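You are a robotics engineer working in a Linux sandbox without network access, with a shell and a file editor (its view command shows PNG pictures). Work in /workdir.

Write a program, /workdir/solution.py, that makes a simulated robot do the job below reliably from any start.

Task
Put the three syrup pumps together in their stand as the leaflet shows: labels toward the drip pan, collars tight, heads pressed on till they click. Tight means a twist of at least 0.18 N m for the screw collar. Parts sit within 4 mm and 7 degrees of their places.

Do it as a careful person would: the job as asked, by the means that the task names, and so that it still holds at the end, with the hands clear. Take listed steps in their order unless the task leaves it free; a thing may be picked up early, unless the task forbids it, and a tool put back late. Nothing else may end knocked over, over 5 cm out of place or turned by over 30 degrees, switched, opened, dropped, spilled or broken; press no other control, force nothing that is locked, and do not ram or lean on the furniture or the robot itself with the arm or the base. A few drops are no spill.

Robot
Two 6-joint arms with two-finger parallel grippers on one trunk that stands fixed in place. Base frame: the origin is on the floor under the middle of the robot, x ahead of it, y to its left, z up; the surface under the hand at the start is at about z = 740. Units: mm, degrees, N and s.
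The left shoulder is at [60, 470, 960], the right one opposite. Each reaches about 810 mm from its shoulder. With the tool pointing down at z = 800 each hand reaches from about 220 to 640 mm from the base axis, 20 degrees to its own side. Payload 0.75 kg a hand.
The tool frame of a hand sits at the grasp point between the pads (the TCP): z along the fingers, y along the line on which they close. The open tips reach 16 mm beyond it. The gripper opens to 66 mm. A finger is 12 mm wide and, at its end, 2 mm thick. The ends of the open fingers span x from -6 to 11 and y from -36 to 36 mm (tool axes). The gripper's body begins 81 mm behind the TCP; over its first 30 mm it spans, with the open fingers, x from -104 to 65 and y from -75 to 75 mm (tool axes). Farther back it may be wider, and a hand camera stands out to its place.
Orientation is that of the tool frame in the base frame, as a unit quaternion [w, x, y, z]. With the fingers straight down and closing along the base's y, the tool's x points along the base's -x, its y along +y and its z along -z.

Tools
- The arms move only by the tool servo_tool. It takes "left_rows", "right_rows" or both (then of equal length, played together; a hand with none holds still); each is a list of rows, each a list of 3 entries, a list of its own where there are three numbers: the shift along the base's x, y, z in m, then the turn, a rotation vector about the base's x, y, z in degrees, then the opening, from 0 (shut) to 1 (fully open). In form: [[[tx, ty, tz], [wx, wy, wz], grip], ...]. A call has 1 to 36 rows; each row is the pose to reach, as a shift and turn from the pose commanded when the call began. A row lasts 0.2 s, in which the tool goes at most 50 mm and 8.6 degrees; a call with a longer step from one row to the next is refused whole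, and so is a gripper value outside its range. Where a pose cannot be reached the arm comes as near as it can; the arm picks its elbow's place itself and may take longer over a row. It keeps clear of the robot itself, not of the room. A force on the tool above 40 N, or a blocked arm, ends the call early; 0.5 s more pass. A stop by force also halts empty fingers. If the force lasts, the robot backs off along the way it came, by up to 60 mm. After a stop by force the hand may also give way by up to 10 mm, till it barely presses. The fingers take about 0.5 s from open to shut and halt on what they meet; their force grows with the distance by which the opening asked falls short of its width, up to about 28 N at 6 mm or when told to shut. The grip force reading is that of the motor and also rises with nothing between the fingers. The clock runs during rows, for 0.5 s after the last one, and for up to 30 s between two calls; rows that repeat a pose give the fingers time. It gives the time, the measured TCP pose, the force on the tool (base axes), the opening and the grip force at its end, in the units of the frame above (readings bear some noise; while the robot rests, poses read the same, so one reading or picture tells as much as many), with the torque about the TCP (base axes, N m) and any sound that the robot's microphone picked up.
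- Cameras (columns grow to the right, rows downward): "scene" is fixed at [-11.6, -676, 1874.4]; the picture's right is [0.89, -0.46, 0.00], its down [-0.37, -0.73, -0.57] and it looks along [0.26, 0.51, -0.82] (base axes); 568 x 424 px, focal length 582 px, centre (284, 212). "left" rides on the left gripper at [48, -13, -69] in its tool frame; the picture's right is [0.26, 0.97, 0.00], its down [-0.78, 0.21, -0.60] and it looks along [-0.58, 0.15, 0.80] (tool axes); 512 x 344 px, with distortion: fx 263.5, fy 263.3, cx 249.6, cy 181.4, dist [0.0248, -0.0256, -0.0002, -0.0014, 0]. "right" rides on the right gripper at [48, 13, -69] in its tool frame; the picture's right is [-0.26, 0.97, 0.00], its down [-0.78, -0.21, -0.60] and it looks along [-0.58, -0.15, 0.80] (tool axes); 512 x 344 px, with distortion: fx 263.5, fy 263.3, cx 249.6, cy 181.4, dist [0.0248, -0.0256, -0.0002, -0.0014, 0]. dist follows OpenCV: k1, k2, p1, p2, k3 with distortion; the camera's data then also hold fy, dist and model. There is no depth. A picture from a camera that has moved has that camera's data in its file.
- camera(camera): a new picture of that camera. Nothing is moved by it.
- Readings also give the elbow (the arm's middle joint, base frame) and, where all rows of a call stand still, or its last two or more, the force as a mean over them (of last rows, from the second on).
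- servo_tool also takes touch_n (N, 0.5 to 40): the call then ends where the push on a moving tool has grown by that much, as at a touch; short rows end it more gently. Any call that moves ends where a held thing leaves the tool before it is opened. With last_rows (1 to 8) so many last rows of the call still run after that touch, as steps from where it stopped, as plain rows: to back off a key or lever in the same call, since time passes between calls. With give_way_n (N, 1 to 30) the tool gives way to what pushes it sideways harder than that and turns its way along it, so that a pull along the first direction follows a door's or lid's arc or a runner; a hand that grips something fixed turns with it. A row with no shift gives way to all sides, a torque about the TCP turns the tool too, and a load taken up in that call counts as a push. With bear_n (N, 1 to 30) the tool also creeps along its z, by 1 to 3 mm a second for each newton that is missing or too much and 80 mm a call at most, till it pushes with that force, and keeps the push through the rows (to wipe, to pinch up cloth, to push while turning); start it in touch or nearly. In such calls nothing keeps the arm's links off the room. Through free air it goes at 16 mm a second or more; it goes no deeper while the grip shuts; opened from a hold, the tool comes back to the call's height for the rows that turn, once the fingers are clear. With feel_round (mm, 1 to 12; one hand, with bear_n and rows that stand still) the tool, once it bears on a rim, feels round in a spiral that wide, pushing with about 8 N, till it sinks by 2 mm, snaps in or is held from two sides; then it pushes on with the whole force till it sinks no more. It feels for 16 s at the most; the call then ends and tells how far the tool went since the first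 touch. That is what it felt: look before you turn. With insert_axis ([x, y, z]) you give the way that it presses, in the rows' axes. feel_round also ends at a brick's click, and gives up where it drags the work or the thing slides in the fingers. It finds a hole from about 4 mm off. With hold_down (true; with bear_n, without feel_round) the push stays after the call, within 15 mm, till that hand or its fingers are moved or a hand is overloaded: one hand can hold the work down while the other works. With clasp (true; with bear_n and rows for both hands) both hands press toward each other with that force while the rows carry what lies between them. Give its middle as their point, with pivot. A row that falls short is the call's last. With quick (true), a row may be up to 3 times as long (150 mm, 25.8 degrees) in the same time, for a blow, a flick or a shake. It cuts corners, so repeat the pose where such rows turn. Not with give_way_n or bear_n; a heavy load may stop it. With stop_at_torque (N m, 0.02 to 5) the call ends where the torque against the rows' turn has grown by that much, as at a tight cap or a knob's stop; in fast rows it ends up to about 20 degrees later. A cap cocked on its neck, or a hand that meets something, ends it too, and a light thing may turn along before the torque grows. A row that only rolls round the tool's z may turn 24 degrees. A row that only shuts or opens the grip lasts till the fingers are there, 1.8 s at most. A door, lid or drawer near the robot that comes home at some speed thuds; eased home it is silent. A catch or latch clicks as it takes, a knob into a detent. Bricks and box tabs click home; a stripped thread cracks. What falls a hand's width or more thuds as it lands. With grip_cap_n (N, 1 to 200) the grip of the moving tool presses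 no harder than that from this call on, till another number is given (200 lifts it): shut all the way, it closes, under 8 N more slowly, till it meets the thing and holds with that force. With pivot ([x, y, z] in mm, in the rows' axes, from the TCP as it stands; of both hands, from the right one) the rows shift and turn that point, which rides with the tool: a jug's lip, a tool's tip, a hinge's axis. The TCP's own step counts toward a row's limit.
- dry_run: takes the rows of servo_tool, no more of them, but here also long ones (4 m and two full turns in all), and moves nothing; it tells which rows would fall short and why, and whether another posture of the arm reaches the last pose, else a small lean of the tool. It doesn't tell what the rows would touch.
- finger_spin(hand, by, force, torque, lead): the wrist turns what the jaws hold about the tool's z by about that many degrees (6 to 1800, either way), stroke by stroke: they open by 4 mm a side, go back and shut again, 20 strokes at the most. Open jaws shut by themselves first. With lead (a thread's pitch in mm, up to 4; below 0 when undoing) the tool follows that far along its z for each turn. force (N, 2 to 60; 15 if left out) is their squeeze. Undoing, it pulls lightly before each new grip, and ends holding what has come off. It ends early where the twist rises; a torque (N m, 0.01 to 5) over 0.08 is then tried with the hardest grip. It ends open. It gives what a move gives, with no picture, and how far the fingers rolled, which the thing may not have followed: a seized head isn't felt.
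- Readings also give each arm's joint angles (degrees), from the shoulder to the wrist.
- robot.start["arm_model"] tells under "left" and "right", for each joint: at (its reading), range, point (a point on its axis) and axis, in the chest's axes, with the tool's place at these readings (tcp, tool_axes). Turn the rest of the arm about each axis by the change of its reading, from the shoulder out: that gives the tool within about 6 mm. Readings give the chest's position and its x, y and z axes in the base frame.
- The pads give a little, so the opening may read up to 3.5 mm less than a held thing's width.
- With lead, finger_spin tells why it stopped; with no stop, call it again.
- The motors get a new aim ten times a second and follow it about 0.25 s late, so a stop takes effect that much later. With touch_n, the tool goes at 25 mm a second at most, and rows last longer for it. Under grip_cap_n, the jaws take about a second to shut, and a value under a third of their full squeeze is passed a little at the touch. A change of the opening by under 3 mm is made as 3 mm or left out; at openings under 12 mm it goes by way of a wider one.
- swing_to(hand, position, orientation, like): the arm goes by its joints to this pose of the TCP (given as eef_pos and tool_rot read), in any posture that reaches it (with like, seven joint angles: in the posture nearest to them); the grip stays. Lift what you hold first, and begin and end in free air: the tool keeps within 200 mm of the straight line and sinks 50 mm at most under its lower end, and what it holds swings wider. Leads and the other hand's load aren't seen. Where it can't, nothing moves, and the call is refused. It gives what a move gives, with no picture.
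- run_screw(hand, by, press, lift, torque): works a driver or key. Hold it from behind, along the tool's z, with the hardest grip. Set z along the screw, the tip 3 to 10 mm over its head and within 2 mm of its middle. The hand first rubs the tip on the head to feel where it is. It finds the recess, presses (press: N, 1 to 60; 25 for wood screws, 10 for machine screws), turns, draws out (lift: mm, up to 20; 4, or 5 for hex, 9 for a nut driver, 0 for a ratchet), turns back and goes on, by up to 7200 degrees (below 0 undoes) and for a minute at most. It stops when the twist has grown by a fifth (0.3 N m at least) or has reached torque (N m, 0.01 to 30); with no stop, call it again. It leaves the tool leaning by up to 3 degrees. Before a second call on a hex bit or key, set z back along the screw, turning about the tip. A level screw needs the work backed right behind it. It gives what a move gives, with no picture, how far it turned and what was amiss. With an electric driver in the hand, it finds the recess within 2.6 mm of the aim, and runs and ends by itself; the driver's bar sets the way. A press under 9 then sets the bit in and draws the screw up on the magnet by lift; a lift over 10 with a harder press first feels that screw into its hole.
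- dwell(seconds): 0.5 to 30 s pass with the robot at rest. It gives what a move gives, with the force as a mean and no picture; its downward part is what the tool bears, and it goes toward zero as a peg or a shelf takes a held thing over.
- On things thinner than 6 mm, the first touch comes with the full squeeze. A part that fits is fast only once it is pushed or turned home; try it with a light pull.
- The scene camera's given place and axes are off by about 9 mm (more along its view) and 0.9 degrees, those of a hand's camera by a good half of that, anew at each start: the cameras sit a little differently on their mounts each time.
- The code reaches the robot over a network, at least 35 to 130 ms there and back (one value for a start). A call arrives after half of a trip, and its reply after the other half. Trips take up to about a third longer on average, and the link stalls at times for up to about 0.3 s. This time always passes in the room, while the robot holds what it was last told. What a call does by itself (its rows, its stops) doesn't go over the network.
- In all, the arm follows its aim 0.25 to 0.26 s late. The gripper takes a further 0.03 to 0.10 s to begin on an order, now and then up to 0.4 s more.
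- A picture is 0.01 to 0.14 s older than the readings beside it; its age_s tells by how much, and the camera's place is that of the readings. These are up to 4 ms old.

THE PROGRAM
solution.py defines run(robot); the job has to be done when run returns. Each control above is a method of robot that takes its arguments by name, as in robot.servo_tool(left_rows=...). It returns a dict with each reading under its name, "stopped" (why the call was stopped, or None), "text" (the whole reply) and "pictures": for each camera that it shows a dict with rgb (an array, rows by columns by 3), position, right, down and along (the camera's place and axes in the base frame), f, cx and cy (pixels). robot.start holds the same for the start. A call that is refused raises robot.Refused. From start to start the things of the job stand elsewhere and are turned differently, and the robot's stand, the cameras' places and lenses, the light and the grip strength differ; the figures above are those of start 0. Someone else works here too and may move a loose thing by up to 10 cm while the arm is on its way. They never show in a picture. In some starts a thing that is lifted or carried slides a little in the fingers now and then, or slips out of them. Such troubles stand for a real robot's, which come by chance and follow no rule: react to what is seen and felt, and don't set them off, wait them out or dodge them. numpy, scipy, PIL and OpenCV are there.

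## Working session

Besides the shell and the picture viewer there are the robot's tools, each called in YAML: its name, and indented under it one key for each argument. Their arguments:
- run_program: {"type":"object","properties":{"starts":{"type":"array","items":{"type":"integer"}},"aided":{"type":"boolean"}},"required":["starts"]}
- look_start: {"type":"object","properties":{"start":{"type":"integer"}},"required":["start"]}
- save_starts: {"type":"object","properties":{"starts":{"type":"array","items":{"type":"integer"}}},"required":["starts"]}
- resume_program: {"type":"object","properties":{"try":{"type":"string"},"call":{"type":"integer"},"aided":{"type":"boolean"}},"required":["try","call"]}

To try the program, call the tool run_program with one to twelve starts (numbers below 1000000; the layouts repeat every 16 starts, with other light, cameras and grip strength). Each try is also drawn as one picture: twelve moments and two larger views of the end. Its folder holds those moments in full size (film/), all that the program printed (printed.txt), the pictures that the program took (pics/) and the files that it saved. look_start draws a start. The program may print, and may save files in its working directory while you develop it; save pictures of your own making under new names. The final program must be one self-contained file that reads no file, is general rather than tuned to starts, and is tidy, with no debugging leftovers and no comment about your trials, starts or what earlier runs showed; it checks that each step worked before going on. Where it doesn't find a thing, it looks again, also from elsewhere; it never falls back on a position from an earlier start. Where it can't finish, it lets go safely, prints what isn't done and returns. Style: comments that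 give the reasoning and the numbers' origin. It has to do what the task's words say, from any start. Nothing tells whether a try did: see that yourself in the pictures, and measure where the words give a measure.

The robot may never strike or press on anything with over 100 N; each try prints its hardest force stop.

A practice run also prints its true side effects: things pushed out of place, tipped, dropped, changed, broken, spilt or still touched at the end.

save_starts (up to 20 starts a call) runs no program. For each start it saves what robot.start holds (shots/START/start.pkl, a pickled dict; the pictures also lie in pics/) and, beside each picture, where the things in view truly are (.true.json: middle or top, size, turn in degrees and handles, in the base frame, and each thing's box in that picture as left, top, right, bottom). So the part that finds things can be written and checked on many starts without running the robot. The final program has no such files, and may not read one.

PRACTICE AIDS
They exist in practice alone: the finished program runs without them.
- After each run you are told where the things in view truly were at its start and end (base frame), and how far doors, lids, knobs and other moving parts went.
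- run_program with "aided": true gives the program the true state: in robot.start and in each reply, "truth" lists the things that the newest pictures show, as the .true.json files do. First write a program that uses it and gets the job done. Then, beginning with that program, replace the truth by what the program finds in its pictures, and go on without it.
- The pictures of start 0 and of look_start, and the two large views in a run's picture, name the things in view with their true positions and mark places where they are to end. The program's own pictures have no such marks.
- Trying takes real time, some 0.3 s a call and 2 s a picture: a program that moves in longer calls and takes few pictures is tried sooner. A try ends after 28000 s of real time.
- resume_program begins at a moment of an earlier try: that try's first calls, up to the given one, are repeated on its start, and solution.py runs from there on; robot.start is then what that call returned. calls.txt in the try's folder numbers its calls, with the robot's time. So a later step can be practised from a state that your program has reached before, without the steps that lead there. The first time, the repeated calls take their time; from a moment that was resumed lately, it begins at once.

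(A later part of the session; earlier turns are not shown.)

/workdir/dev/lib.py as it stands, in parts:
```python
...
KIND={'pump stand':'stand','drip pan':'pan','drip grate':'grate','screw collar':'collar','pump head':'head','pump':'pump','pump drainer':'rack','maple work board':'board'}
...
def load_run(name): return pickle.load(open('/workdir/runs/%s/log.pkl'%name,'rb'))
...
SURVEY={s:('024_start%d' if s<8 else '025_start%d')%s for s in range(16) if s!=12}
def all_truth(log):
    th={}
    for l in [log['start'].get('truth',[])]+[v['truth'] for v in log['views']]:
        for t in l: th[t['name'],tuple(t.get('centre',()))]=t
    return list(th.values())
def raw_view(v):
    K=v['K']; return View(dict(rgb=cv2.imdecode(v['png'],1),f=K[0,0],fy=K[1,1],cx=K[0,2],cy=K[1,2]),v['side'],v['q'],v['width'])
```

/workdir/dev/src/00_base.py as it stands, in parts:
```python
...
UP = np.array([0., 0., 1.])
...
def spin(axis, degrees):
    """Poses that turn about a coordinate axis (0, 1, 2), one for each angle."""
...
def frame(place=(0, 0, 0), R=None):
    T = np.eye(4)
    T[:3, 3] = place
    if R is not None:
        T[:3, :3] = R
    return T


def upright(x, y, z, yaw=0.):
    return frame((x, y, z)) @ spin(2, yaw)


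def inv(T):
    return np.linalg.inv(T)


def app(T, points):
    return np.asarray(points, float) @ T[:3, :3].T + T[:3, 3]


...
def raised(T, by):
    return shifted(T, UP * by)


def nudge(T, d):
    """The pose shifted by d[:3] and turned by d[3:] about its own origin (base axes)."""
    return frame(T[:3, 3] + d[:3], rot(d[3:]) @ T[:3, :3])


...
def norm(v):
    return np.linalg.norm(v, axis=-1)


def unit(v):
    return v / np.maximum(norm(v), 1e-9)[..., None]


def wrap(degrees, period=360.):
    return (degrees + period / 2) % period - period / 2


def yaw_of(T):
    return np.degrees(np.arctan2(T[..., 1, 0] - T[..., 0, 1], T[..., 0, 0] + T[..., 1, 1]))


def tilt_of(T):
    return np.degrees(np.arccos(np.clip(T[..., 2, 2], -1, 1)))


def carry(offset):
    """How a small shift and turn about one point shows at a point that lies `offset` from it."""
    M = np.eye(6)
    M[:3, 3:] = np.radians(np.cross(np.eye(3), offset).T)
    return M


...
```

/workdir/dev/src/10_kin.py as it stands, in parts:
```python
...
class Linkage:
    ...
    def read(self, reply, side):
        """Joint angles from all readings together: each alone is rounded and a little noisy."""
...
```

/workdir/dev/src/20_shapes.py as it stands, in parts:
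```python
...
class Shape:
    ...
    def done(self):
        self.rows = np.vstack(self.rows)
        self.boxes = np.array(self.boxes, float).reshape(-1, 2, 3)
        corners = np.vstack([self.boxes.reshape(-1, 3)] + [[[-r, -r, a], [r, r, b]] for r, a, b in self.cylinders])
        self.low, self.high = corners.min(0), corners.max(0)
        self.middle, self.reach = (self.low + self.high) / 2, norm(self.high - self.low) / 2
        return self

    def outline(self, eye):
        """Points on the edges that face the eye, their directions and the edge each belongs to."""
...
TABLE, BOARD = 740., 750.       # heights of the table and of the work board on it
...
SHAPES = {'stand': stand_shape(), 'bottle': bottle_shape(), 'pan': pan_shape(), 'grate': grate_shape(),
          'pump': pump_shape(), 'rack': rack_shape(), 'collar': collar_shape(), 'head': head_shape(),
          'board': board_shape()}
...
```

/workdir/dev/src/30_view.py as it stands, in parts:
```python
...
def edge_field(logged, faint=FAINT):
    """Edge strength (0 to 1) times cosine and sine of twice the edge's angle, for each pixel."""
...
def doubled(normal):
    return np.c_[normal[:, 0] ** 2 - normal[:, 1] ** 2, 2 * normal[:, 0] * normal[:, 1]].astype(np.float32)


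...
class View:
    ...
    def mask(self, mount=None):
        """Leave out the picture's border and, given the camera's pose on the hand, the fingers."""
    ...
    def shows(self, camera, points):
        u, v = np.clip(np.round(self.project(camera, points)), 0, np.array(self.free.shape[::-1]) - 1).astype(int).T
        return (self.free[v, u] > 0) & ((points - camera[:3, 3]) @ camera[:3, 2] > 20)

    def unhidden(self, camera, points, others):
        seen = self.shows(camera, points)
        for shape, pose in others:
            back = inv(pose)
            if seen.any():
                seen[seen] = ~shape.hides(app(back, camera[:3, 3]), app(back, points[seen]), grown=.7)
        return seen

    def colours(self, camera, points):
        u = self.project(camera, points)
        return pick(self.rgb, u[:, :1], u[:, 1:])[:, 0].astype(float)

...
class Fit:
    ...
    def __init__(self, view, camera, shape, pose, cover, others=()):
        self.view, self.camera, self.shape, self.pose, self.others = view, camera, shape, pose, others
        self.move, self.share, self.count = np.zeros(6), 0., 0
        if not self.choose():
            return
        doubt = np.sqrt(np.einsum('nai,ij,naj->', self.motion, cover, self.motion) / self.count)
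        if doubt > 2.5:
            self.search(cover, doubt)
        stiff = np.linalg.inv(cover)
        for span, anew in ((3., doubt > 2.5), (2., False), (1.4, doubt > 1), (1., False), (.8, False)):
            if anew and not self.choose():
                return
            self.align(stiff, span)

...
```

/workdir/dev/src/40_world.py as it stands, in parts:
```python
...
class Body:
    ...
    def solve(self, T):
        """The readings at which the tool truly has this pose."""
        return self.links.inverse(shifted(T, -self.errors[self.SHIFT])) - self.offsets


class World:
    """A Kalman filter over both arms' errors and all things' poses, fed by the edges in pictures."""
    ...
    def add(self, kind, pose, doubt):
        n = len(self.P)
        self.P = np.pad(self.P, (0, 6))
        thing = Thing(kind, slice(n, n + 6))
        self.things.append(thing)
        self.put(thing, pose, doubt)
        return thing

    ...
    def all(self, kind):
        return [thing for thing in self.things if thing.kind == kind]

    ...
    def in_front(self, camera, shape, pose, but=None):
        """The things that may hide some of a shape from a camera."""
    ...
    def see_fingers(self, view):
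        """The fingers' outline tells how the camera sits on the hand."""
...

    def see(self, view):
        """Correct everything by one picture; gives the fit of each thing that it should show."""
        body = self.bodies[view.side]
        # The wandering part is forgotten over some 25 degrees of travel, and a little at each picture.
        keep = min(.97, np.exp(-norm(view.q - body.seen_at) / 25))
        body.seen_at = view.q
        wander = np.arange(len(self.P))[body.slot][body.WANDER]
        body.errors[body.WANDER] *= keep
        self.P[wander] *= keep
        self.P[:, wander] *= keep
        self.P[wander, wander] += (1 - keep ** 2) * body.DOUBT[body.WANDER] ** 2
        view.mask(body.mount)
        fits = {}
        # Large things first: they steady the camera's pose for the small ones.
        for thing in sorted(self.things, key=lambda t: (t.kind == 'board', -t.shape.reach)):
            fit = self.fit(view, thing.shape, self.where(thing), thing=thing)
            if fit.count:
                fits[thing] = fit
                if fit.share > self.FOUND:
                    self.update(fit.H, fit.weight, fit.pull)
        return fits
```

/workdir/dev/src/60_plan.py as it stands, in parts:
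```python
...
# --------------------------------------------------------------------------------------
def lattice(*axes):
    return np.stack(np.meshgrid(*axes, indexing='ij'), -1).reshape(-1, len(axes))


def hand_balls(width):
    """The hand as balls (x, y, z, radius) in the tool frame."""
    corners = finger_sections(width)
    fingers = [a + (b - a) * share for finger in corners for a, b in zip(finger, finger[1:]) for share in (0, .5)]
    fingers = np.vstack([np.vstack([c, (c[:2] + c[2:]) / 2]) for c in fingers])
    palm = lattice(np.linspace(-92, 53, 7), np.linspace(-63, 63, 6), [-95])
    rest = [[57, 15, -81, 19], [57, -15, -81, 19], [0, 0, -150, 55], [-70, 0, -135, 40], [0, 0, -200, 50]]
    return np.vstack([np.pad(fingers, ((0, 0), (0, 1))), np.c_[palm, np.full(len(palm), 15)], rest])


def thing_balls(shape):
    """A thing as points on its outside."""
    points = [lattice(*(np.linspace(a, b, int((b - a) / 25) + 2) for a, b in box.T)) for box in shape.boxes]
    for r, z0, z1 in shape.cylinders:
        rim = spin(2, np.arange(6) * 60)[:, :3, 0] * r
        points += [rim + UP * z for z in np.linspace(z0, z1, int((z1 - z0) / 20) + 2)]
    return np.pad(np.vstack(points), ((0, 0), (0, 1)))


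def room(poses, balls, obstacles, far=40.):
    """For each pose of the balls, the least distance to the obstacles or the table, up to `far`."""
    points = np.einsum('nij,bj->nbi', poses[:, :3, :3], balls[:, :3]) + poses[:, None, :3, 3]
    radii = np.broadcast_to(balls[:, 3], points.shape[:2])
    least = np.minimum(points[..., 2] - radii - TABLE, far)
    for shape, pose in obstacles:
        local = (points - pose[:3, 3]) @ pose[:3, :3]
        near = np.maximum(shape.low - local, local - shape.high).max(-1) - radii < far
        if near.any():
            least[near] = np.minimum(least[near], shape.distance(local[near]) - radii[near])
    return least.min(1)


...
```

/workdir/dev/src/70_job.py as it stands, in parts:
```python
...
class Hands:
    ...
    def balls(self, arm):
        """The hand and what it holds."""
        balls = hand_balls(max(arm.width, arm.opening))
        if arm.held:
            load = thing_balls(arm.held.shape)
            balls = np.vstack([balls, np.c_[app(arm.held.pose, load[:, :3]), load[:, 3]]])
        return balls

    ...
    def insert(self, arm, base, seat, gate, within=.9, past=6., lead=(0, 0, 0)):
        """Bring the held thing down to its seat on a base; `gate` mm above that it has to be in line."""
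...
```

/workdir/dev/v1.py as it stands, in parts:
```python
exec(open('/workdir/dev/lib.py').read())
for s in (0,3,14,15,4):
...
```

View /workdir/dev/v.png

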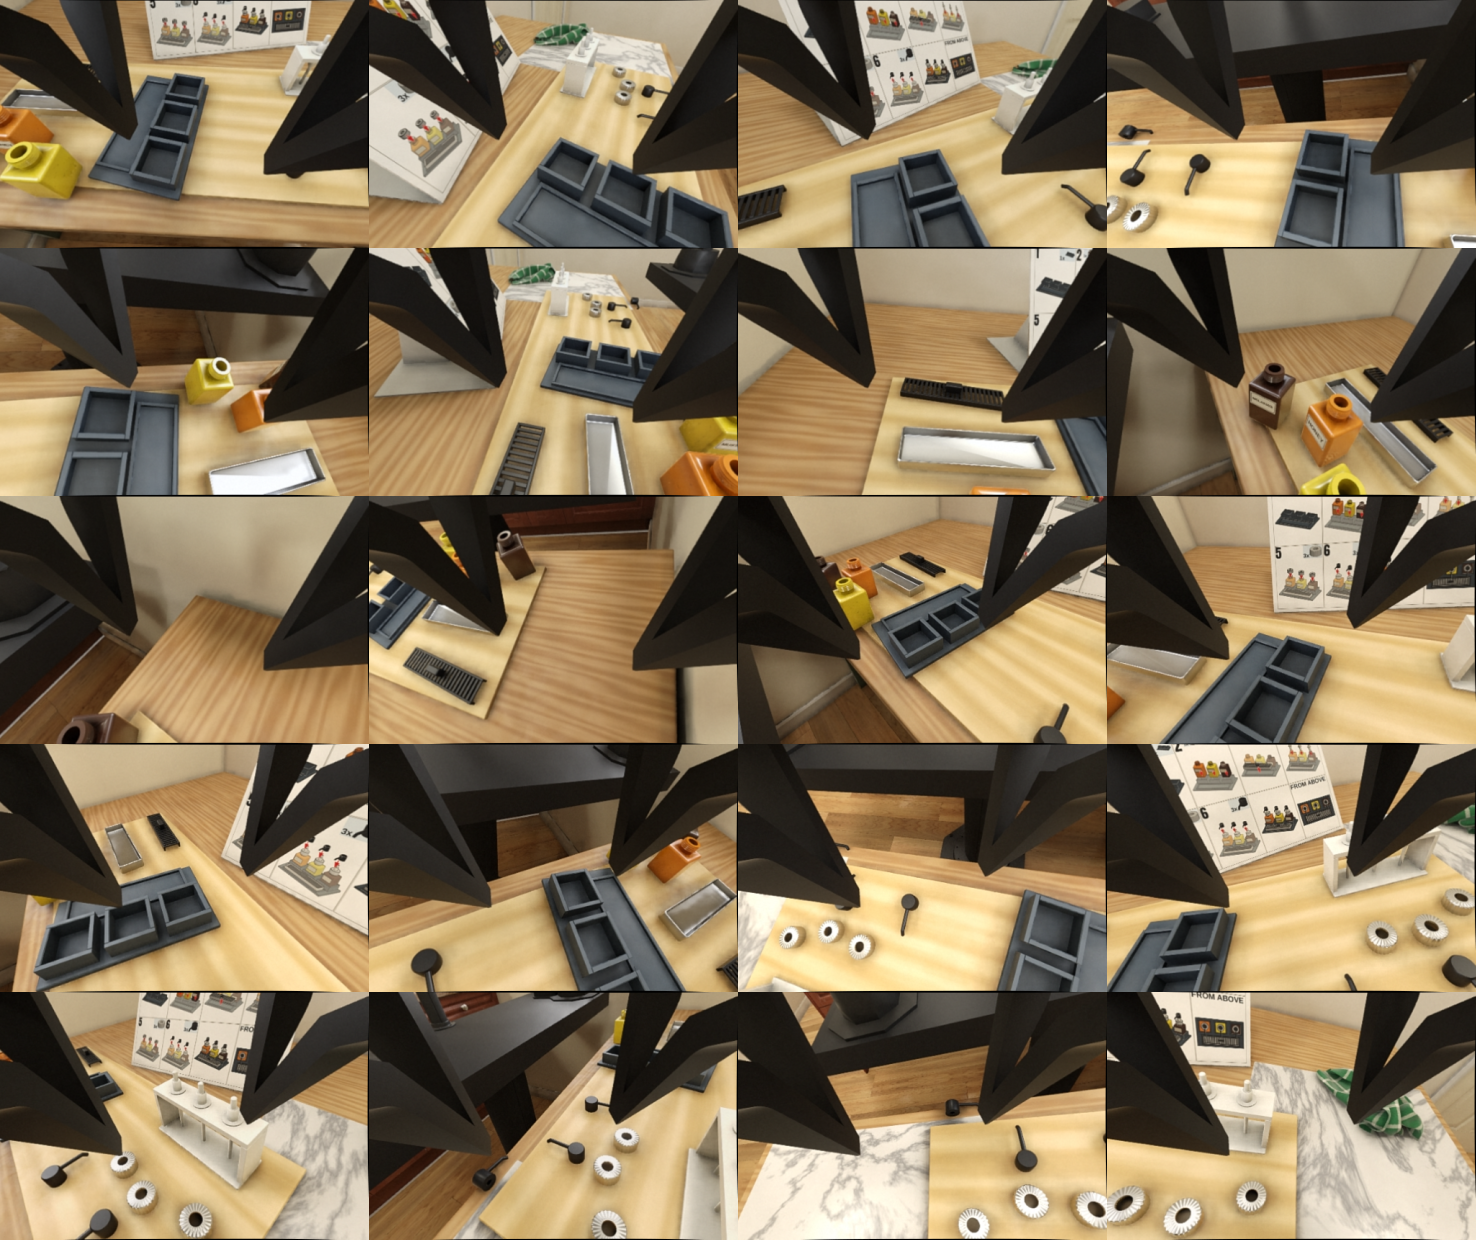

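```bash
cd /workdir/dev; cat > src/45_find.py <<'EOF'


# --------------------------------------------------------------------------------------
# Finding things whose place is not known
# --------------------------------------------------------------------------------------
def resting(kind, *turns):
    """The pose of a thing that lies on the plane z = 0 after turns about x, y and z."""
    T = np.eye(4)
    for axis, degrees in turns:
        T = T @ spin(axis, degrees)
    return raised(T, -app(T, SHAPES[kind].skin)[:, 2].min())


# Upright first. A pump lies on its flange and the end of its tube, a head on its side and its spout.
RESTS = {kind: [np.eye(4)] for kind in SHAPES}
RESTS['board'] = [frame(UP * (BOARD - TABLE))]
RESTS['bottle'] += [resting('bottle', (0, 90))]
RESTS['pump'] = [resting('pump', (0, 83))]
RESTS['collar'] += [resting('collar', (0, 90)), resting('collar', (0, 180))]
RESTS['head'] += [resting('head', (1, 90), (2, 11)), resting('head', (1, -90), (2, -11)), resting('head', (1, 180))]
PERIODS = {'stand': 360, 'head': 360, 'pump': 360}      # the others look the same after half a turn


class Layers:
    """The level edges over a patch of the table, height by height, as far as the views agree on them."""
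    CELL, STEP = 2., 4.

    def __init__(self, world, views, low, high):
        self.low, self.size = np.array(low), tuple(int(n) for n in np.subtract(high, low) / self.CELL)
        self.views, self.layers = [(view, world.camera(view)) for view in views], {}

    def layer(self, level):
        if level not in self.layers:
            plane = np.c_[self.CELL * np.eye(4, 2), np.r_[self.low, TABLE + level * self.STEP, 1]]
            total, count = np.zeros(self.size[::-1] + (2,), np.float32), .7
            for view, camera in self.views:
                M = view.K @ inv(camera)[:3] @ plane
                flat, free = (cv2.warpPerspective(image, M, self.size, flags=cv2.WARP_INVERSE_MAP | cv2.INTER_LINEAR)
                              for image in (view.logged, view.free))
                depth = M[2, 0] * np.arange(self.size[0]) + M[2, 1] * np.arange(self.size[1])[:, None] + M[2, 2]
                # Beyond half a metre a pixel is larger than a cell.
                weight = (free * (depth > 0) * np.clip((520 - depth) / 200, 0, 1)).astype(np.float32)
                total += edge_field(flat, .04) * weight[..., None]
                count = count + weight
            self.layers[level] = total / np.atleast_3d(count)
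        return self.layers[level]

    def matches(self, kind, heights, count):
        """The poses on these heights at which the most edges of a thing show, best first."""
        shape, found = SHAPES[kind], []
        for rest in RESTS[kind]:
            points, along, _ = shape.outline(app(inv(rest), app(rest, shape.middle) + 600 * UP))
            along = along @ rest[:3, :3].T
            level = np.flatnonzero(np.abs(along[:, 2]) < .5)
            level = level[np.linspace(0, len(level) - 1, min(len(level), 90)).astype(int)]
            # From one turn to the next the thing's ends move by two cells.
            turns = np.arange(0, PERIODS.get(kind, 180), np.degrees(2 * self.CELL / shape.reach))
            for height in heights:
                best, which = np.full(self.size[::-1], -1, np.float32), np.zeros(self.size[::-1])
                for turn in turns:
                    T = upright(0, 0, height, turn)
                    score = self.match(app(T @ rest, points[level]), unit(along[level, :2]) @ T[:2, :2].T)
                    which[score > best] = turn
                    best = np.maximum(best, score)
                for j, i in np.argwhere((best == cv2.dilate(best, np.ones((7, 7)))) & (best > .6 * best.max())):
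                    found.append((best[j, i], upright(*self.low + self.CELL * np.array([i, j]), height, which[j, i]) @ rest))
        return [pose for _, pose in sorted(found, key=lambda match: -match[0])[:count]]

    def match(self, points, along):
        (w, h), score = self.size, np.zeros(self.size[::-1], np.float32)
        cells = np.round((points - TABLE * UP) / [self.CELL, self.CELL, self.STEP]).astype(int)
        for (i, j, level), way in zip(cells, -doubled(along) / len(points)):
            if abs(i) < w and abs(j) < h:
                part = self.layer(level)[max(j, 0):h + min(j, 0), max(i, 0):w + min(i, 0)]
                score[max(-j, 0):h - max(j, 0), max(-i, 0):w - max(i, 0)] += cv2.transform(part, way[None])
        return score


def confirm(world, views, shape, pose, doubt):
    """Fit a guessed pose to the nearest views together; gives the share of edges that show, and the pose."""
    middle = app(pose, shape.middle)
    views = [view for view in views if view.shows(world.camera(view), app(pose, shape.skin)).mean() > .3]
    views = sorted(views, key=lambda view: norm(world.camera(view)[:3, 3] - middle))[:6]
    for narrowing in (1, .4, .1):
        fits = [world.fit(view, shape, pose, np.multiply(doubt, narrowing)) for view in views]
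        fits = [fit for fit in fits if fit.count]
        weight, pull = np.diag(np.square(doubt, dtype=float) ** -1), np.zeros(6)
        for fit in fits:
            trust = np.linalg.inv(np.eye(6) + fit.weight @ fit.H @ world.P @ fit.H.T) * fit.share ** 2
            weight, pull = weight + trust @ fit.weight, pull + trust @ fit.pull
        pose = nudge(pose, np.linalg.solve(weight, pull))
    # Half a view of nothing is counted in, so that a glimpse alone never convinces.
    return sum(fit.share * fit.seen for fit in fits) / (sum(fit.seen for fit in fits) + .3), pose
EOF
python - <<'EOF'
import re
p='/workdir/dev/src/20_shapes.py'; s=open(p).read()
s=s.replace('''        corners = np.vstack([self.boxes.reshape(-1, 3)] + [[[-r, -r, a], [r, r, b]] for r, a, b in self.cylinders])
        self.low, self.high = corners.min(0), corners.max(0)
''','''        skin = [lattice(*(np.linspace(a, b, int((b - a) / 25) + 2) for a, b in box.T)) for box in self.boxes]
        for r, z0, z1 in self.cylinders:
            rim = spin(2, np.arange(8) * 45)[:, :3, 0] * r
            skin += [rim + UP * z for z in np.linspace(z0, z1, int((z1 - z0) / 20) + 2)]
        self.skin = np.vstack(skin)     # points on the outside
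        self.low, self.high = self.skin.min(0), self.skin.max(0)
''')
open(p,'w').write(s)
p='/workdir/dev/src/60_plan.py'; s=open(p).read()
a=s.index('def lattice'); b=s.index('def hand_balls'); lat=s[a:b]; s=s[:a]+s[b:]
a=s.index('def thing_balls'); b=s.index('def room'); s=s[:a]+s[b:]
open(p,'w').write(s)
p='/workdir/dev/src/00_base.py'; s=open(p).read()
s=s.replace('def carry(offset)',lat+'def carry(offset)'); open(p,'w').write(s)
p='/workdir/dev/src/70_job.py'; s=open(p).read()
s=s.replace('''            load = thing_balls(arm.held.shape)
            balls = np.vstack([balls, np.c_[app(arm.held.pose, load[:, :3]), load[:, 3]]])
''','''            balls = np.vstack([balls, np.pad(app(arm.held.pose, arm.held.shape.skin), ((0, 0), (0, 1)))])
'''); open(p,'w').write(s)
p='/workdir/dev/src/40_world.py'; s=open(p).read()
s=s.replace('def see(self, view):','def see(self, view, things=None):').replace('for thing in sorted(self.things, key','for thing in sorted(things or self.things, key'); open(p,'w').write(s)
EOF
cat > v2.py <<'EOF'
exec(open('/workdir/dev/lib.py').read())
cv2.setNumThreads(1)
LOW,HIGH=(200,-480),(720,660)
def near_truth(T,kind,tr):
    c=[(norm(app(T,SHAPES[kind].middle)-t['centre']),t) for t in tr if KIND.get(t['name'],t['name'].split()[-1])==kind]
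    d,t=min(c,key=lambda a:a[0]); return round(float(d)),round(float(wrap(yaw_of(T)-t['yaw'],{'bottle':90,'collar':1,'pump':1}.get(kind,PERIODS.get(kind,180))))),round(float(tilt_of(T))),t['tilt']
for s in map(int,sys.argv[1].split(',')):
    log=load_run(SURVEY[s]); tr=all_truth(log); w=World(log['start']); views=[raw_view(v) for v in log['views']]; t0=time.time()
    for v in views[::3]: w.see_fingers(v)
    for v in views: v.mask(w.bodies[v.side].mount)
    best=[]
    for v in views:
        if norm(w.camera(v)[:2,3]-[430,50])>260: continue
        L=Layers(w,[v],(230,-200),(700,400))
        for T in L.matches('stand',[BOARD],2):
            f=w.fit(v,SHAPES['stand'],T,[5,5,0,0,0,3]); best.append((f.share*getattr(f,'seen',0),f.share,views.index(v),near_truth(T,'stand',tr),T))
    best.sort(key=lambda b:-b[0]); print(s,round(time.time()-t0),[(round(float(b[0]),2),round(float(b[1]),2),b[2],b[3][:2]) for b in best[:7]])
EOF
python v2.py 0,1,2 & python v2.py 13,14,4; wait
```

```text
0 33 [(0.95, 0.95, 0, (19, 6)), (0.83, 0.96, 10, (9, -1)), (0.74, 0.93, 13, (7, -1)), (0.69, 0.95, 12, (10, -1)), (0.69, 0.91, 3, (28, 6)), (0.61, 0.64, 0, (70, -175)), (0.59, 0.65, 10, (76, 1))]
1 35 [(0.96, 0.96, 0, (16, 0)), (0.77, 0.98, 12, (4, 2)), (0.72, 0.97, 1, (18, -2)), (0.72, 0.97, 10, (0, 2)), (0.64, 0.95, 2, (14, 2)), (0.64, 0.69, 0, (73, 179)), (0.61, 0.96, 11, (4, 2))]
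2 32 [(0.78, 0.87, 10, (9, -4)), (0.77, 0.97, 12, (5, -3)), (0.73, 0.94, 13, (1, -3)), (0.68, 0.92, 0, (21, -1)), (0.68, 0.71, 10, (50, 177)), (0.64, 0.97, 3, (15, -4)), (0.61, 0.67, 4, (81, 178))]
13 30 [(0.94, 0.94, 10, (11, -11)), (0.76, 0.97, 4, (11, 1)), (0.73, 0.94, 0, (14, 1)), (0.68, 0.92, 12, (37, -7)), (0.64, 0.96, 2, (15, -1)), (0.61, 0.61, 10, (61, -11)), (0.52, 0.75, 2, (61, 1))]
14 35 [(0.88, 0.96, 0, (9, -3)), (0.88, 0.97, 12, (0, 1)), (0.75, 0.94, 10, (2, -1)), (0.74, 0.74, 0, (65, 177)), (0.7, 0.95, 13, (2, 1)), (0.65, 0.71, 10, (77, 1)), (0.64, 0.96, 11, (3, 1))]
4 35 [(0.87, 0.97, 0, (27, -1)), (0.74, 0.93, 2, (22, -1)), (0.72, 0.91, 10, (8, 3)), (0.69, 0.95, 1, (12, -2)), (0.67, 0.9, 1, (27, -2)), (0.66, 0.9, 12, (4, 1)), (0.63, 0.97, 11, (6, 3))]
```

```bash
cd /workdir/dev; python - <<'EOF'
p='/workdir/dev/src/30_view.py'; s=open(p).read()
s=s.replace("self.move, self.share, self.count = np.zeros(6), 0., 0","self.move, self.share, self.count, self.seen, self.doubt = np.zeros(6), 0., 0, 0., 0.")
s=s.replace("        doubt = np.sqrt(np.einsum('nai,ij,naj->'","        self.doubt = doubt = np.sqrt(np.einsum('nai,ij,naj->'")
open(p,'w').write(s)
EOF
cat > v3.py <<'EOF'
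exec(open('/workdir/dev/v2.py').read().split('for s in map')[0])
for s in map(int,sys.argv[1].split(',')):
    log=load_run(SURVEY[s]); tr=all_truth(log); w=World(log['start']); views=[raw_view(v) for v in log['views']]; t0=time.time()
    for v in views[::3]: w.see_fingers(v)
    for v in views: v.mask(w.bodies[v.side].mount)
    stand=None
    for v in views:
        for T in Layers(w,[v],(230,-200),(700,400)).matches('stand',[BOARD],2):
            f=w.fit(v,SHAPES['stand'],T,[5,5,0,0,0,3])
            if f.share>.87 and f.seen>.5: stand=w.add('stand',T,[20,20,.2,.05,.05,8]); break
        if stand: break
    w.FOUND=.8; views.insert(0,views.pop(views.index(v)))
    F=[w.see(v).get(stand) for v in views]; w.FOUND=.45
    print('==',s,round(time.time()-t0),near_truth(stand.pose,'stand',tr),[(round(f.share,2).item(),round(f.doubt)) for f in F if f])
    for group in (('board',),('rack','pan','grate','bottle'),('collar','head')):
        L=Layers(w,views,LOW,HIGH); new=[]
        for kind in group:
            n={'bottle':3,'collar':3,'head':3}.get(kind,1)
            hs=[TABLE] if kind=='board' else [TABLE,BOARD]
            C=[confirm(w,views,SHAPES[kind],T,[3,3,3,8,8,8] if kind=='head' else [3,3,2,1,1,3]) for T in L.matches(kind,hs,6*n+3)]
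            order=sorted(range(len(C)),key=lambda i:-C[i][0]); o=[]; k=0
            for i in order:
                sc,T=C[i]; nt=near_truth(T,kind,tr)
                if any(norm(app(T,SHAPES[kind].middle)-app(t.pose,t.shape.middle))<25 and t.kind==kind for t in new):
                    continue
                o.append((i,round(float(sc),2),nt)); k+=1
                if k<=n: new.append(w.add(kind,T,[2,2,1,1,1,2]))
                if k>n+1: break
            print('  ',kind,round(time.time()-t0),*o)
        for v in views: w.see(v,new)
EOF
python v3.py 0,1 > o1 & python v3.py 14,3 >o2; wait; cat o1 o2
```

```text
== 0 3 (7, 1, 0, 0) [(0.9599999785423279, 41), (0.949999988079071, 11), (0.949999988079071, 2), (0.9100000262260437, 2), (0.949999988079071, 2), (0.8799999952316284, 1), (0.9399999976158142, 2), (0.8500000238418579, 1), (0.9599999785423279, 32), (0.9800000190734863, 4), (0.949999988079071, 2), (0.9300000071525574, 2), (0.949999988079071, 2), (0.9800000190734863, 2), (0.8899999856948853, 1), (0.800000011920929, 1)]
   board 13 (3, 0.71, (9, -89, 0, 0)) (4, 0.64, (121, -89, 1, 0)) (6, 0.63, (96, -89, 1, 0))
   rack 23 (0, 0.74, (9, 1, 0, 0)) (5, 0.39, (562, 1, 1, 0)) (1, 0.39, (53, 1, 0, 0))
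   pan 31 (5, 0.86, (11, 1, 1, 0)) (1, 0.75, (221, 88, 0, 0)) (4, 0.65, (223, 88, 0, 0))
   grate 39 (0, 0.79, (13, 1, 2, 0)) (1, 0.68, (145, 43, 1, 0)) (4, 0.65, (142, 43, 1, 0))
   bottle 53 (0, 0.8, (9, 1, 1, 0)) (2, 0.79, (12, 1, 1, 0)) (20, 0.74, (10, 0, 1, 0)) (5, 0.71, (213, 1, 90, 0)) (4, 0.68, (210, 2, 90, 0))
   collar 62 (3, 0.82, (8, 0, 2, 0)) (2, 0.78, (8, 0, 2, 0)) (0, 0.77, (7, 0, 1, 0)) (18, 0.67, (490, 0, 90, 0)) (6, 0.56, (606, 0, 91, 0))
   head 79 (19, 0.94, (7, 0, 1, 0)) (2, 0.93, (8, 0, 0, 0)) (8, 0.84, (6, 1, 19, 20)) (7, 0.55, (178, 157, 95, 0)) (14, 0.53, (195, -151, 101, 0))
== 1 3 (3, 1, 0, 0) [(0.9599999785423279, 35), (0.9700000286102295, 10), (0.949999988079071, 2), (0.9700000286102295, 2), (0.9300000071525574, 2), (0.9200000166893005, 1), (0.9399999976158142, 2), (0.8999999761581421, 1), (0.9700000286102295, 30), (0.9599999785423279, 4), (0.9800000190734863, 2), (0.949999988079071, 2), (0.949999988079071, 2), (0.8799999952316284, 2), (0.9399999976158142, 1), (0.8799999952316284, 1)]
   board 11 (0, 0.72, (3, -90, 0, 0)) (6, 0.7, (82, -90, 0, 0)) (2, 0.66, (70, -90, 0, 0))
   rack 21 (0, 0.77, (3, 0, 0, 0)) (6, 0.43, (365, 0, 4, 0)) (8, 0.34, (548, -1, 2, 0))
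   pan 29 (3, 0.83, (6, 0, 1, 0)) (1, 0.74, (104, 11, 1, 0)) (4, 0.73, (211, -78, 1, 0))
   grate 37 (0, 0.84, (4, 0, 1, 0)) (5, 0.65, (32, 0, 2, 0)) (1, 0.59, (104, -10, 0, 0))
   bottle 48 (0, 0.83, (4, 1, 0, 0)) (3, 0.74, (4, 1, 0, 0)) (19, 0.72, (5, 0, 0, 0)) (7, 0.71, (205, 1, 89, 0)) (4, 0.71, (205, 2, 89, 0))
   collar 57 (0, 0.83, (2, 0, 1, 0)) (5, 0.78, (12, 0, 179, 0)) (9, 0.77, (3, 0, 180, 0)) (11, 0.68, (402, 0, 90, 0)) (10, 0.67, (531, 0, 91, 0))
   head 75 (16, 0.93, (2, 0, 1, 0)) (2, 0.91, (2, 0, 2, 0)) (11, 0.82, (3, 0, 2, 1)) (19, 0.57, (400, 116, 91, 0)) (5, 0.57, (212, -51, 97, 0))
== 14 3 (3, 0, 0, 0) [(0.9700000286102295, 37), (0.9700000286102295, 11), (0.9599999785423279, 2), (0.9800000190734863, 2), (0.9700000286102295, 1), (0.9399999976158142, 1), (0.9900000095367432, 2), (0.9200000166893005, 1), (0.9399999976158142, 29), (0.9599999785423279, 4), (0.9599999785423279, 2), (0.949999988079071, 2), (0.949999988079071, 2), (0.9800000190734863, 2), (0.8999999761581421, 1), (0.8600000143051147, 1)]
   board 13 (0, 0.72, (3, 90, 0, 0)) (6, 0.68, (42, 89, 2, 0)) (1, 0.68, (29, 90, 0, 0))
   rack 22 (0, 0.73, (3, 0, 0, 0)) (2, 0.42, (552, -4, 1, 0)) (8, 0.41, (547, -6, 2, 0))
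   pan 30 (4, 0.83, (5, 0, 0, 0)) (6, 0.7, (172, 81, 2, 0)) (7, 0.69, (112, -7, 2, 0))
   grate 38 (0, 0.87, (4, 0, 1, 0)) (1, 0.59, (107, 7, 1, 0)) (3, 0.59, (106, 7, 1, 0))
   bottle 52 (0, 0.83, (3, -1, 0, 0)) (2, 0.77, (3, 0, 0, 0)) (1, 0.76, (3, 1, 1, 0)) (4, 0.73, (202, -10, 90, 0)) (6, 0.68, (255, -9, 92, 0))
   collar 62 (3, 0.83, (3, 0, 1, 0)) (7, 0.83, (3, 0, 1, 0)) (18, 0.76, (3, 0, 2, 0)) (12, 0.62, (456, 0, 90, 0)) (19, 0.62, (463, 0, 90, 0))
   head 78 (0, 0.93, (3, 0, 2, 0)) (1, 0.92, (2, 0, 1, 0)) (2, 0.84, (2, -80, 89, 90)) (20, 0.63, (429, -121, 74, 0)) (12, 0.56, (302, 175, 102, 0))
== 3 6 (3, 0, 0, 0) [(0.9300000071525574, 43), (0.8600000143051147, 6), (0.8899999856948853, 2), (0.9399999976158142, 2), (0.9399999976158142, 2), (0.699999988079071, 1), (0.8399999737739563, 2), (0.5600000023841858, 2), (0.9300000071525574, 33), (0.9800000190734863, 4), (0.949999988079071, 2), (0.9700000286102295, 2), (0.9599999785423279, 2), (0.9200000166893005, 2), (0.9300000071525574, 2), (0.8399999737739563, 1)]
   board 14 (1, 0.71, (3, 89, 0, 0)) (6, 0.63, (74, 90, 0, 0)) (7, 0.63, (89, 90, 0, 0))
   rack 25 (0, 0.73, (2, 0, 0, 0)) (3, 0.48, (36, 0, 1, 0)) (8, 0.41, (53, 0, 0, 0))
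   pan 33 (0, 0.82, (4, 0, 0, 0)) (4, 0.78, (227, 84, 0, 0)) (7, 0.71, (225, 83, 1, 0))
   grate 40 (1, 0.81, (2, 0, 1, 0)) (0, 0.6, (148, 66, 1, 0)) (5, 0.55, (146, 66, 2, 0))
   bottle 53 (0, 0.79, (1, 0, 0, 0)) (1, 0.78, (1, 0, 0, 0)) (8, 0.71, (196, -26, 89, 0)) (6, 0.7, (186, -27, 91, 0)) (2, 0.69, (3, 0, 0, 0))
   collar 61 (14, 0.77, (3, 0, 178, 0)) (9, 0.75, (3, 0, 1, 0)) (10, 0.72, (5, 0, 179, 0)) (11, 0.64, (519, 0, 90, 0)) (8, 0.52, (578, 0, 91, 0))
   head 78 (1, 0.87, (2, 0, 1, 0)) (0, 0.87, (2, 0, 0, 0)) (13, 0.64, (470, -12, 96, 0)) (6, 0.56, (224, 141, 96, 0)) (7, 0.56, (226, 148, 98, 0))/workdir/dev/src/20_shapes.py:80: RuntimeWarning: divide by zero encountered in divide
  lean = np.minimum(radius / norm(sight), 1)[:, None]
/workdir/dev/src/20_shapes.py:80: RuntimeWarning: divide by zero encountered in divide
  lean = np.minimum(radius / norm(sight), 1)[:, None]
```

```bash
cd /workdir/dev; cat > v4.py <<'EOF'
exec(open('/workdir/dev/lib.py').read())
cv2.setNumThreads(1)
import collections
S=collections.defaultdict(list); SH=collections.defaultdict(list); LB=[]
for s in SURVEY:
    log=load_run(SURVEY[s]); w=World(log['start']); views=[raw_view(v) for v in log['views']]
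    for t in all_truth(log):
        k='bottle' if 'bottle' in t['name'] else KIND.get(t['name'])
        if k is None or t.get('tilt',0)>3: continue
        T=upright(*t['centre'][:2],t['foot_top_z'][0],t['yaw'])
        if k=='head': T=T@frame((0,20,0))
        if k=='board': T=raised(T@spin(2,90),10)
        w.add(k,T,[.5,.5,.2,.05,.05,.5]).name=t['name'].split()[0] if k=='bottle' else k
    for v in views[::3]: w.see_fingers(v)
    w.FOUND=.8
    for v in views: w.see(v,w.all('stand'))
    w.FOUND=.45
    F=[w.see(v) for v in views]
    board=w.all('board')[0]; ref={}
    pts=app(board.pose,lattice(np.linspace(-130,130,8),np.linspace(-380,380,20),[0]))
    for side in('left','right'):
        c=np.vstack([v.colours(w.camera(v),pts)[v.shows(w.camera(v),pts)] for v in views if v.side==side]); ref[side]=np.median(c,0)
    print(s,ref['left'],ref['right'])
    for t in w.things:
        sk=t.shape.skin; P=app(t.pose,sk.mean(0)+.7*(sk-sk.mean(0))); cs=[]
        for v,f in zip(views,F):
            if t in f and f[t].seen>.5 and f[t].scale.mean()>.6:
                cam=w.camera(v); ok=v.shows(cam,P); cs.append(np.median(v.colours(cam,P)[ok],0)/ref[v.side]); SH[t.name].append(f[t].share)
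        if cs: S[t.name].append(np.median(cs,0))
        else: print('unseen',t.name)
        if t.kind=='bottle':
            row=[]
            for R in spin(2,[0,90,180,270]):
                a=app(t.pose@R,lattice(np.linspace(-16,16,6),[-25],[41,44,53,56])); b=app(t.pose@R,lattice(np.linspace(-16,16,6),[-25],[28,32])); e=[]
                for v in views:
                    cam=w.camera(v); d=cam[:3,3]-a.mean(0); facing=unit(d)@-(t.pose@R)[:3,1]
                    if facing>.25 and norm(d)<450 and v.unhidden(cam,np.vstack([a,b]),w.in_front(cam,t.shape,t.pose,t)).all():
                        e.append((np.median(v.colours(cam,a)[:,2])-np.median(v.colours(cam,b)[:,2]))/ref[v.side][2])
                row.append(np.round(e,2).tolist())
            LB.append((t.name,row))
for k,v in S.items():
    v=np.array(v); f=np.c_[v.mean(1),np.log(v[:,1]/v[:,0]),np.log(v[:,2]/v[:,0])]
    print(k,len(v),'lum,g/r,b/r',f.min(0),f.max(0),'share',np.percentile(SH[k],[2,10,50,90]))
for l in LB[:24]: print(l)
EOF
python v4.py
```

```text
0 [196. 170. 114.] [204.  178.  122.5]
unseen board
1 [171. 152. 110.] [206. 179. 126.]
unseen board
2 [228.  192.  127.5] [219. 201. 145.]
unseen board
3 [186.5 157.5 106. ] [200.5 165.  106. ]
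unseen board
4 [187. 168. 123.] [226. 189. 131.]
unseen board
5 [210. 182. 130.] [227.5 196.  140.5]
unseen board
6 [213. 178. 125.] [194. 167. 115.]
unseen board
7 [191. 170. 118.] [191.5 160.  107. ]
unseen board
8 [203. 172. 119.] [178. 152. 104.]
unseen board
9 [181. 156. 108.] [196. 165. 112.]
unseen board
10 [191. 160. 102.] [203. 173. 113.]
unseen board
11 [209.5 181.  133. ] [230.5 199.  138. ]
unseen board
13 [206. 169. 110.] [195. 163. 110.]
unseen board
14 [200. 176. 126.] [208.5 179.  123.5]
unseen board
15 [173. 152. 108.] [185. 164. 119.]
unseen board
stand 15 lum,g/r,b/r [0.33 0.14 0.54] [0.41 0.24 0.67] share [0.85 0.91 0.96 0.98]
honey 15 lum,g/r,b/r [ 0.42 -0.56 -1.57] [ 0.6  -0.32 -1.02] share [0.55 0.71 0.86 0.91]
pump 45 lum,g/r,b/r [1.07 0.08 0.31] [1.33 0.13 0.44] share [0.47 0.55 0.67 0.75]
mustard 15 lum,g/r,b/r [ 0.66 -0.08 -1.2 ] [ 0.74 -0.   -0.85] share [0.68 0.75 0.87 0.94]
molasses 15 lum,g/r,b/r [ 0.19 -0.33 -0.52] [ 0.32 -0.2  -0.25] share [0.68 0.73 0.82 0.94]
pan 15 lum,g/r,b/r [0.79 0.06 0.27] [1.1  0.1  0.39] share [0.55 0.66 0.79 0.89]
grate 15 lum,g/r,b/r [ 0.2  -0.05  0.01] [0.41 0.09 0.38] share [0.63 0.73 0.89 0.96]
collar 45 lum,g/r,b/r [0.81 0.02 0.26] [1.39 0.14 0.5 ] share [0.64 0.71 0.83 0.92]
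head 42 lum,g/r,b/r [0.22 0.01 0.14] [0.5  0.12 0.46] share [0.75 0.88 0.98 1.  ]
rack 15 lum,g/r,b/r [1.04 0.06 0.25] [1.32 0.12 0.4 ] share [0.67 0.71 0.78 0.86]
('honey', [[], [], [], [-0.07]])
('mustard', [[0.74, 0.35, 0.96], [-0.03], [], []])
('molasses', [[], [], [0.01, -0.04], [0.0]])
('honey', [[], [], [0.02], []])
('mustard', [[], [-0.01, 0.03, 0.0, 0.03], [-0.03], []])
('molasses', [[], [0.0], [], [-0.07, -0.05]])
('honey', [[-0.03], [], [], []])
('mustard', [[0.76, 0.87], [0.05], [], []])
('molasses', [[0.8], [0.04, 0.05], [], []])
('honey', [[0.98], [-0.0, 0.0, -0.1, -0.08], [0.34, 0.14, 0.05, 0.41], []])
('mustard', [[0.44], [], [], [0.0, -0.01, 0.02]])
('molasses', [[], [], [-0.02, 0.1], [-0.03, -0.01]])
('honey', [[], [-0.04, 0.01], [], []])
('mustard', [[0.67, 0.72, 0.63], [0.01, 0.0, 0.01, -0.03, -0.02], [0.02], [0.03]])
('molasses', [[0.86], [], [0.01], [-0.17]])
('honey', [[], [-0.07, -0.01, -0.01], [0.07, -0.02], []])
('mustard', [[0.42, 0.44], [0.0, -0.02], [0.02], []])
('molasses', [[], [-0.12], [-0.03], [0.01]])
('honey', [[0.9], [-0.02, 0.01], [0.0], []])
('mustard', [[0.7, 0.84, 0.82], [], [], []])
('molasses', [[], [-0.01], [0.02], []])
('honey', [[], [0.01], [0.01, -0.03], [0.01]])
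('mustard', [[], [], [-0.03, 0.01, -0.01], []])
('molasses', [[0.67], [-0.11], [-0.09], [-0.0]])
```

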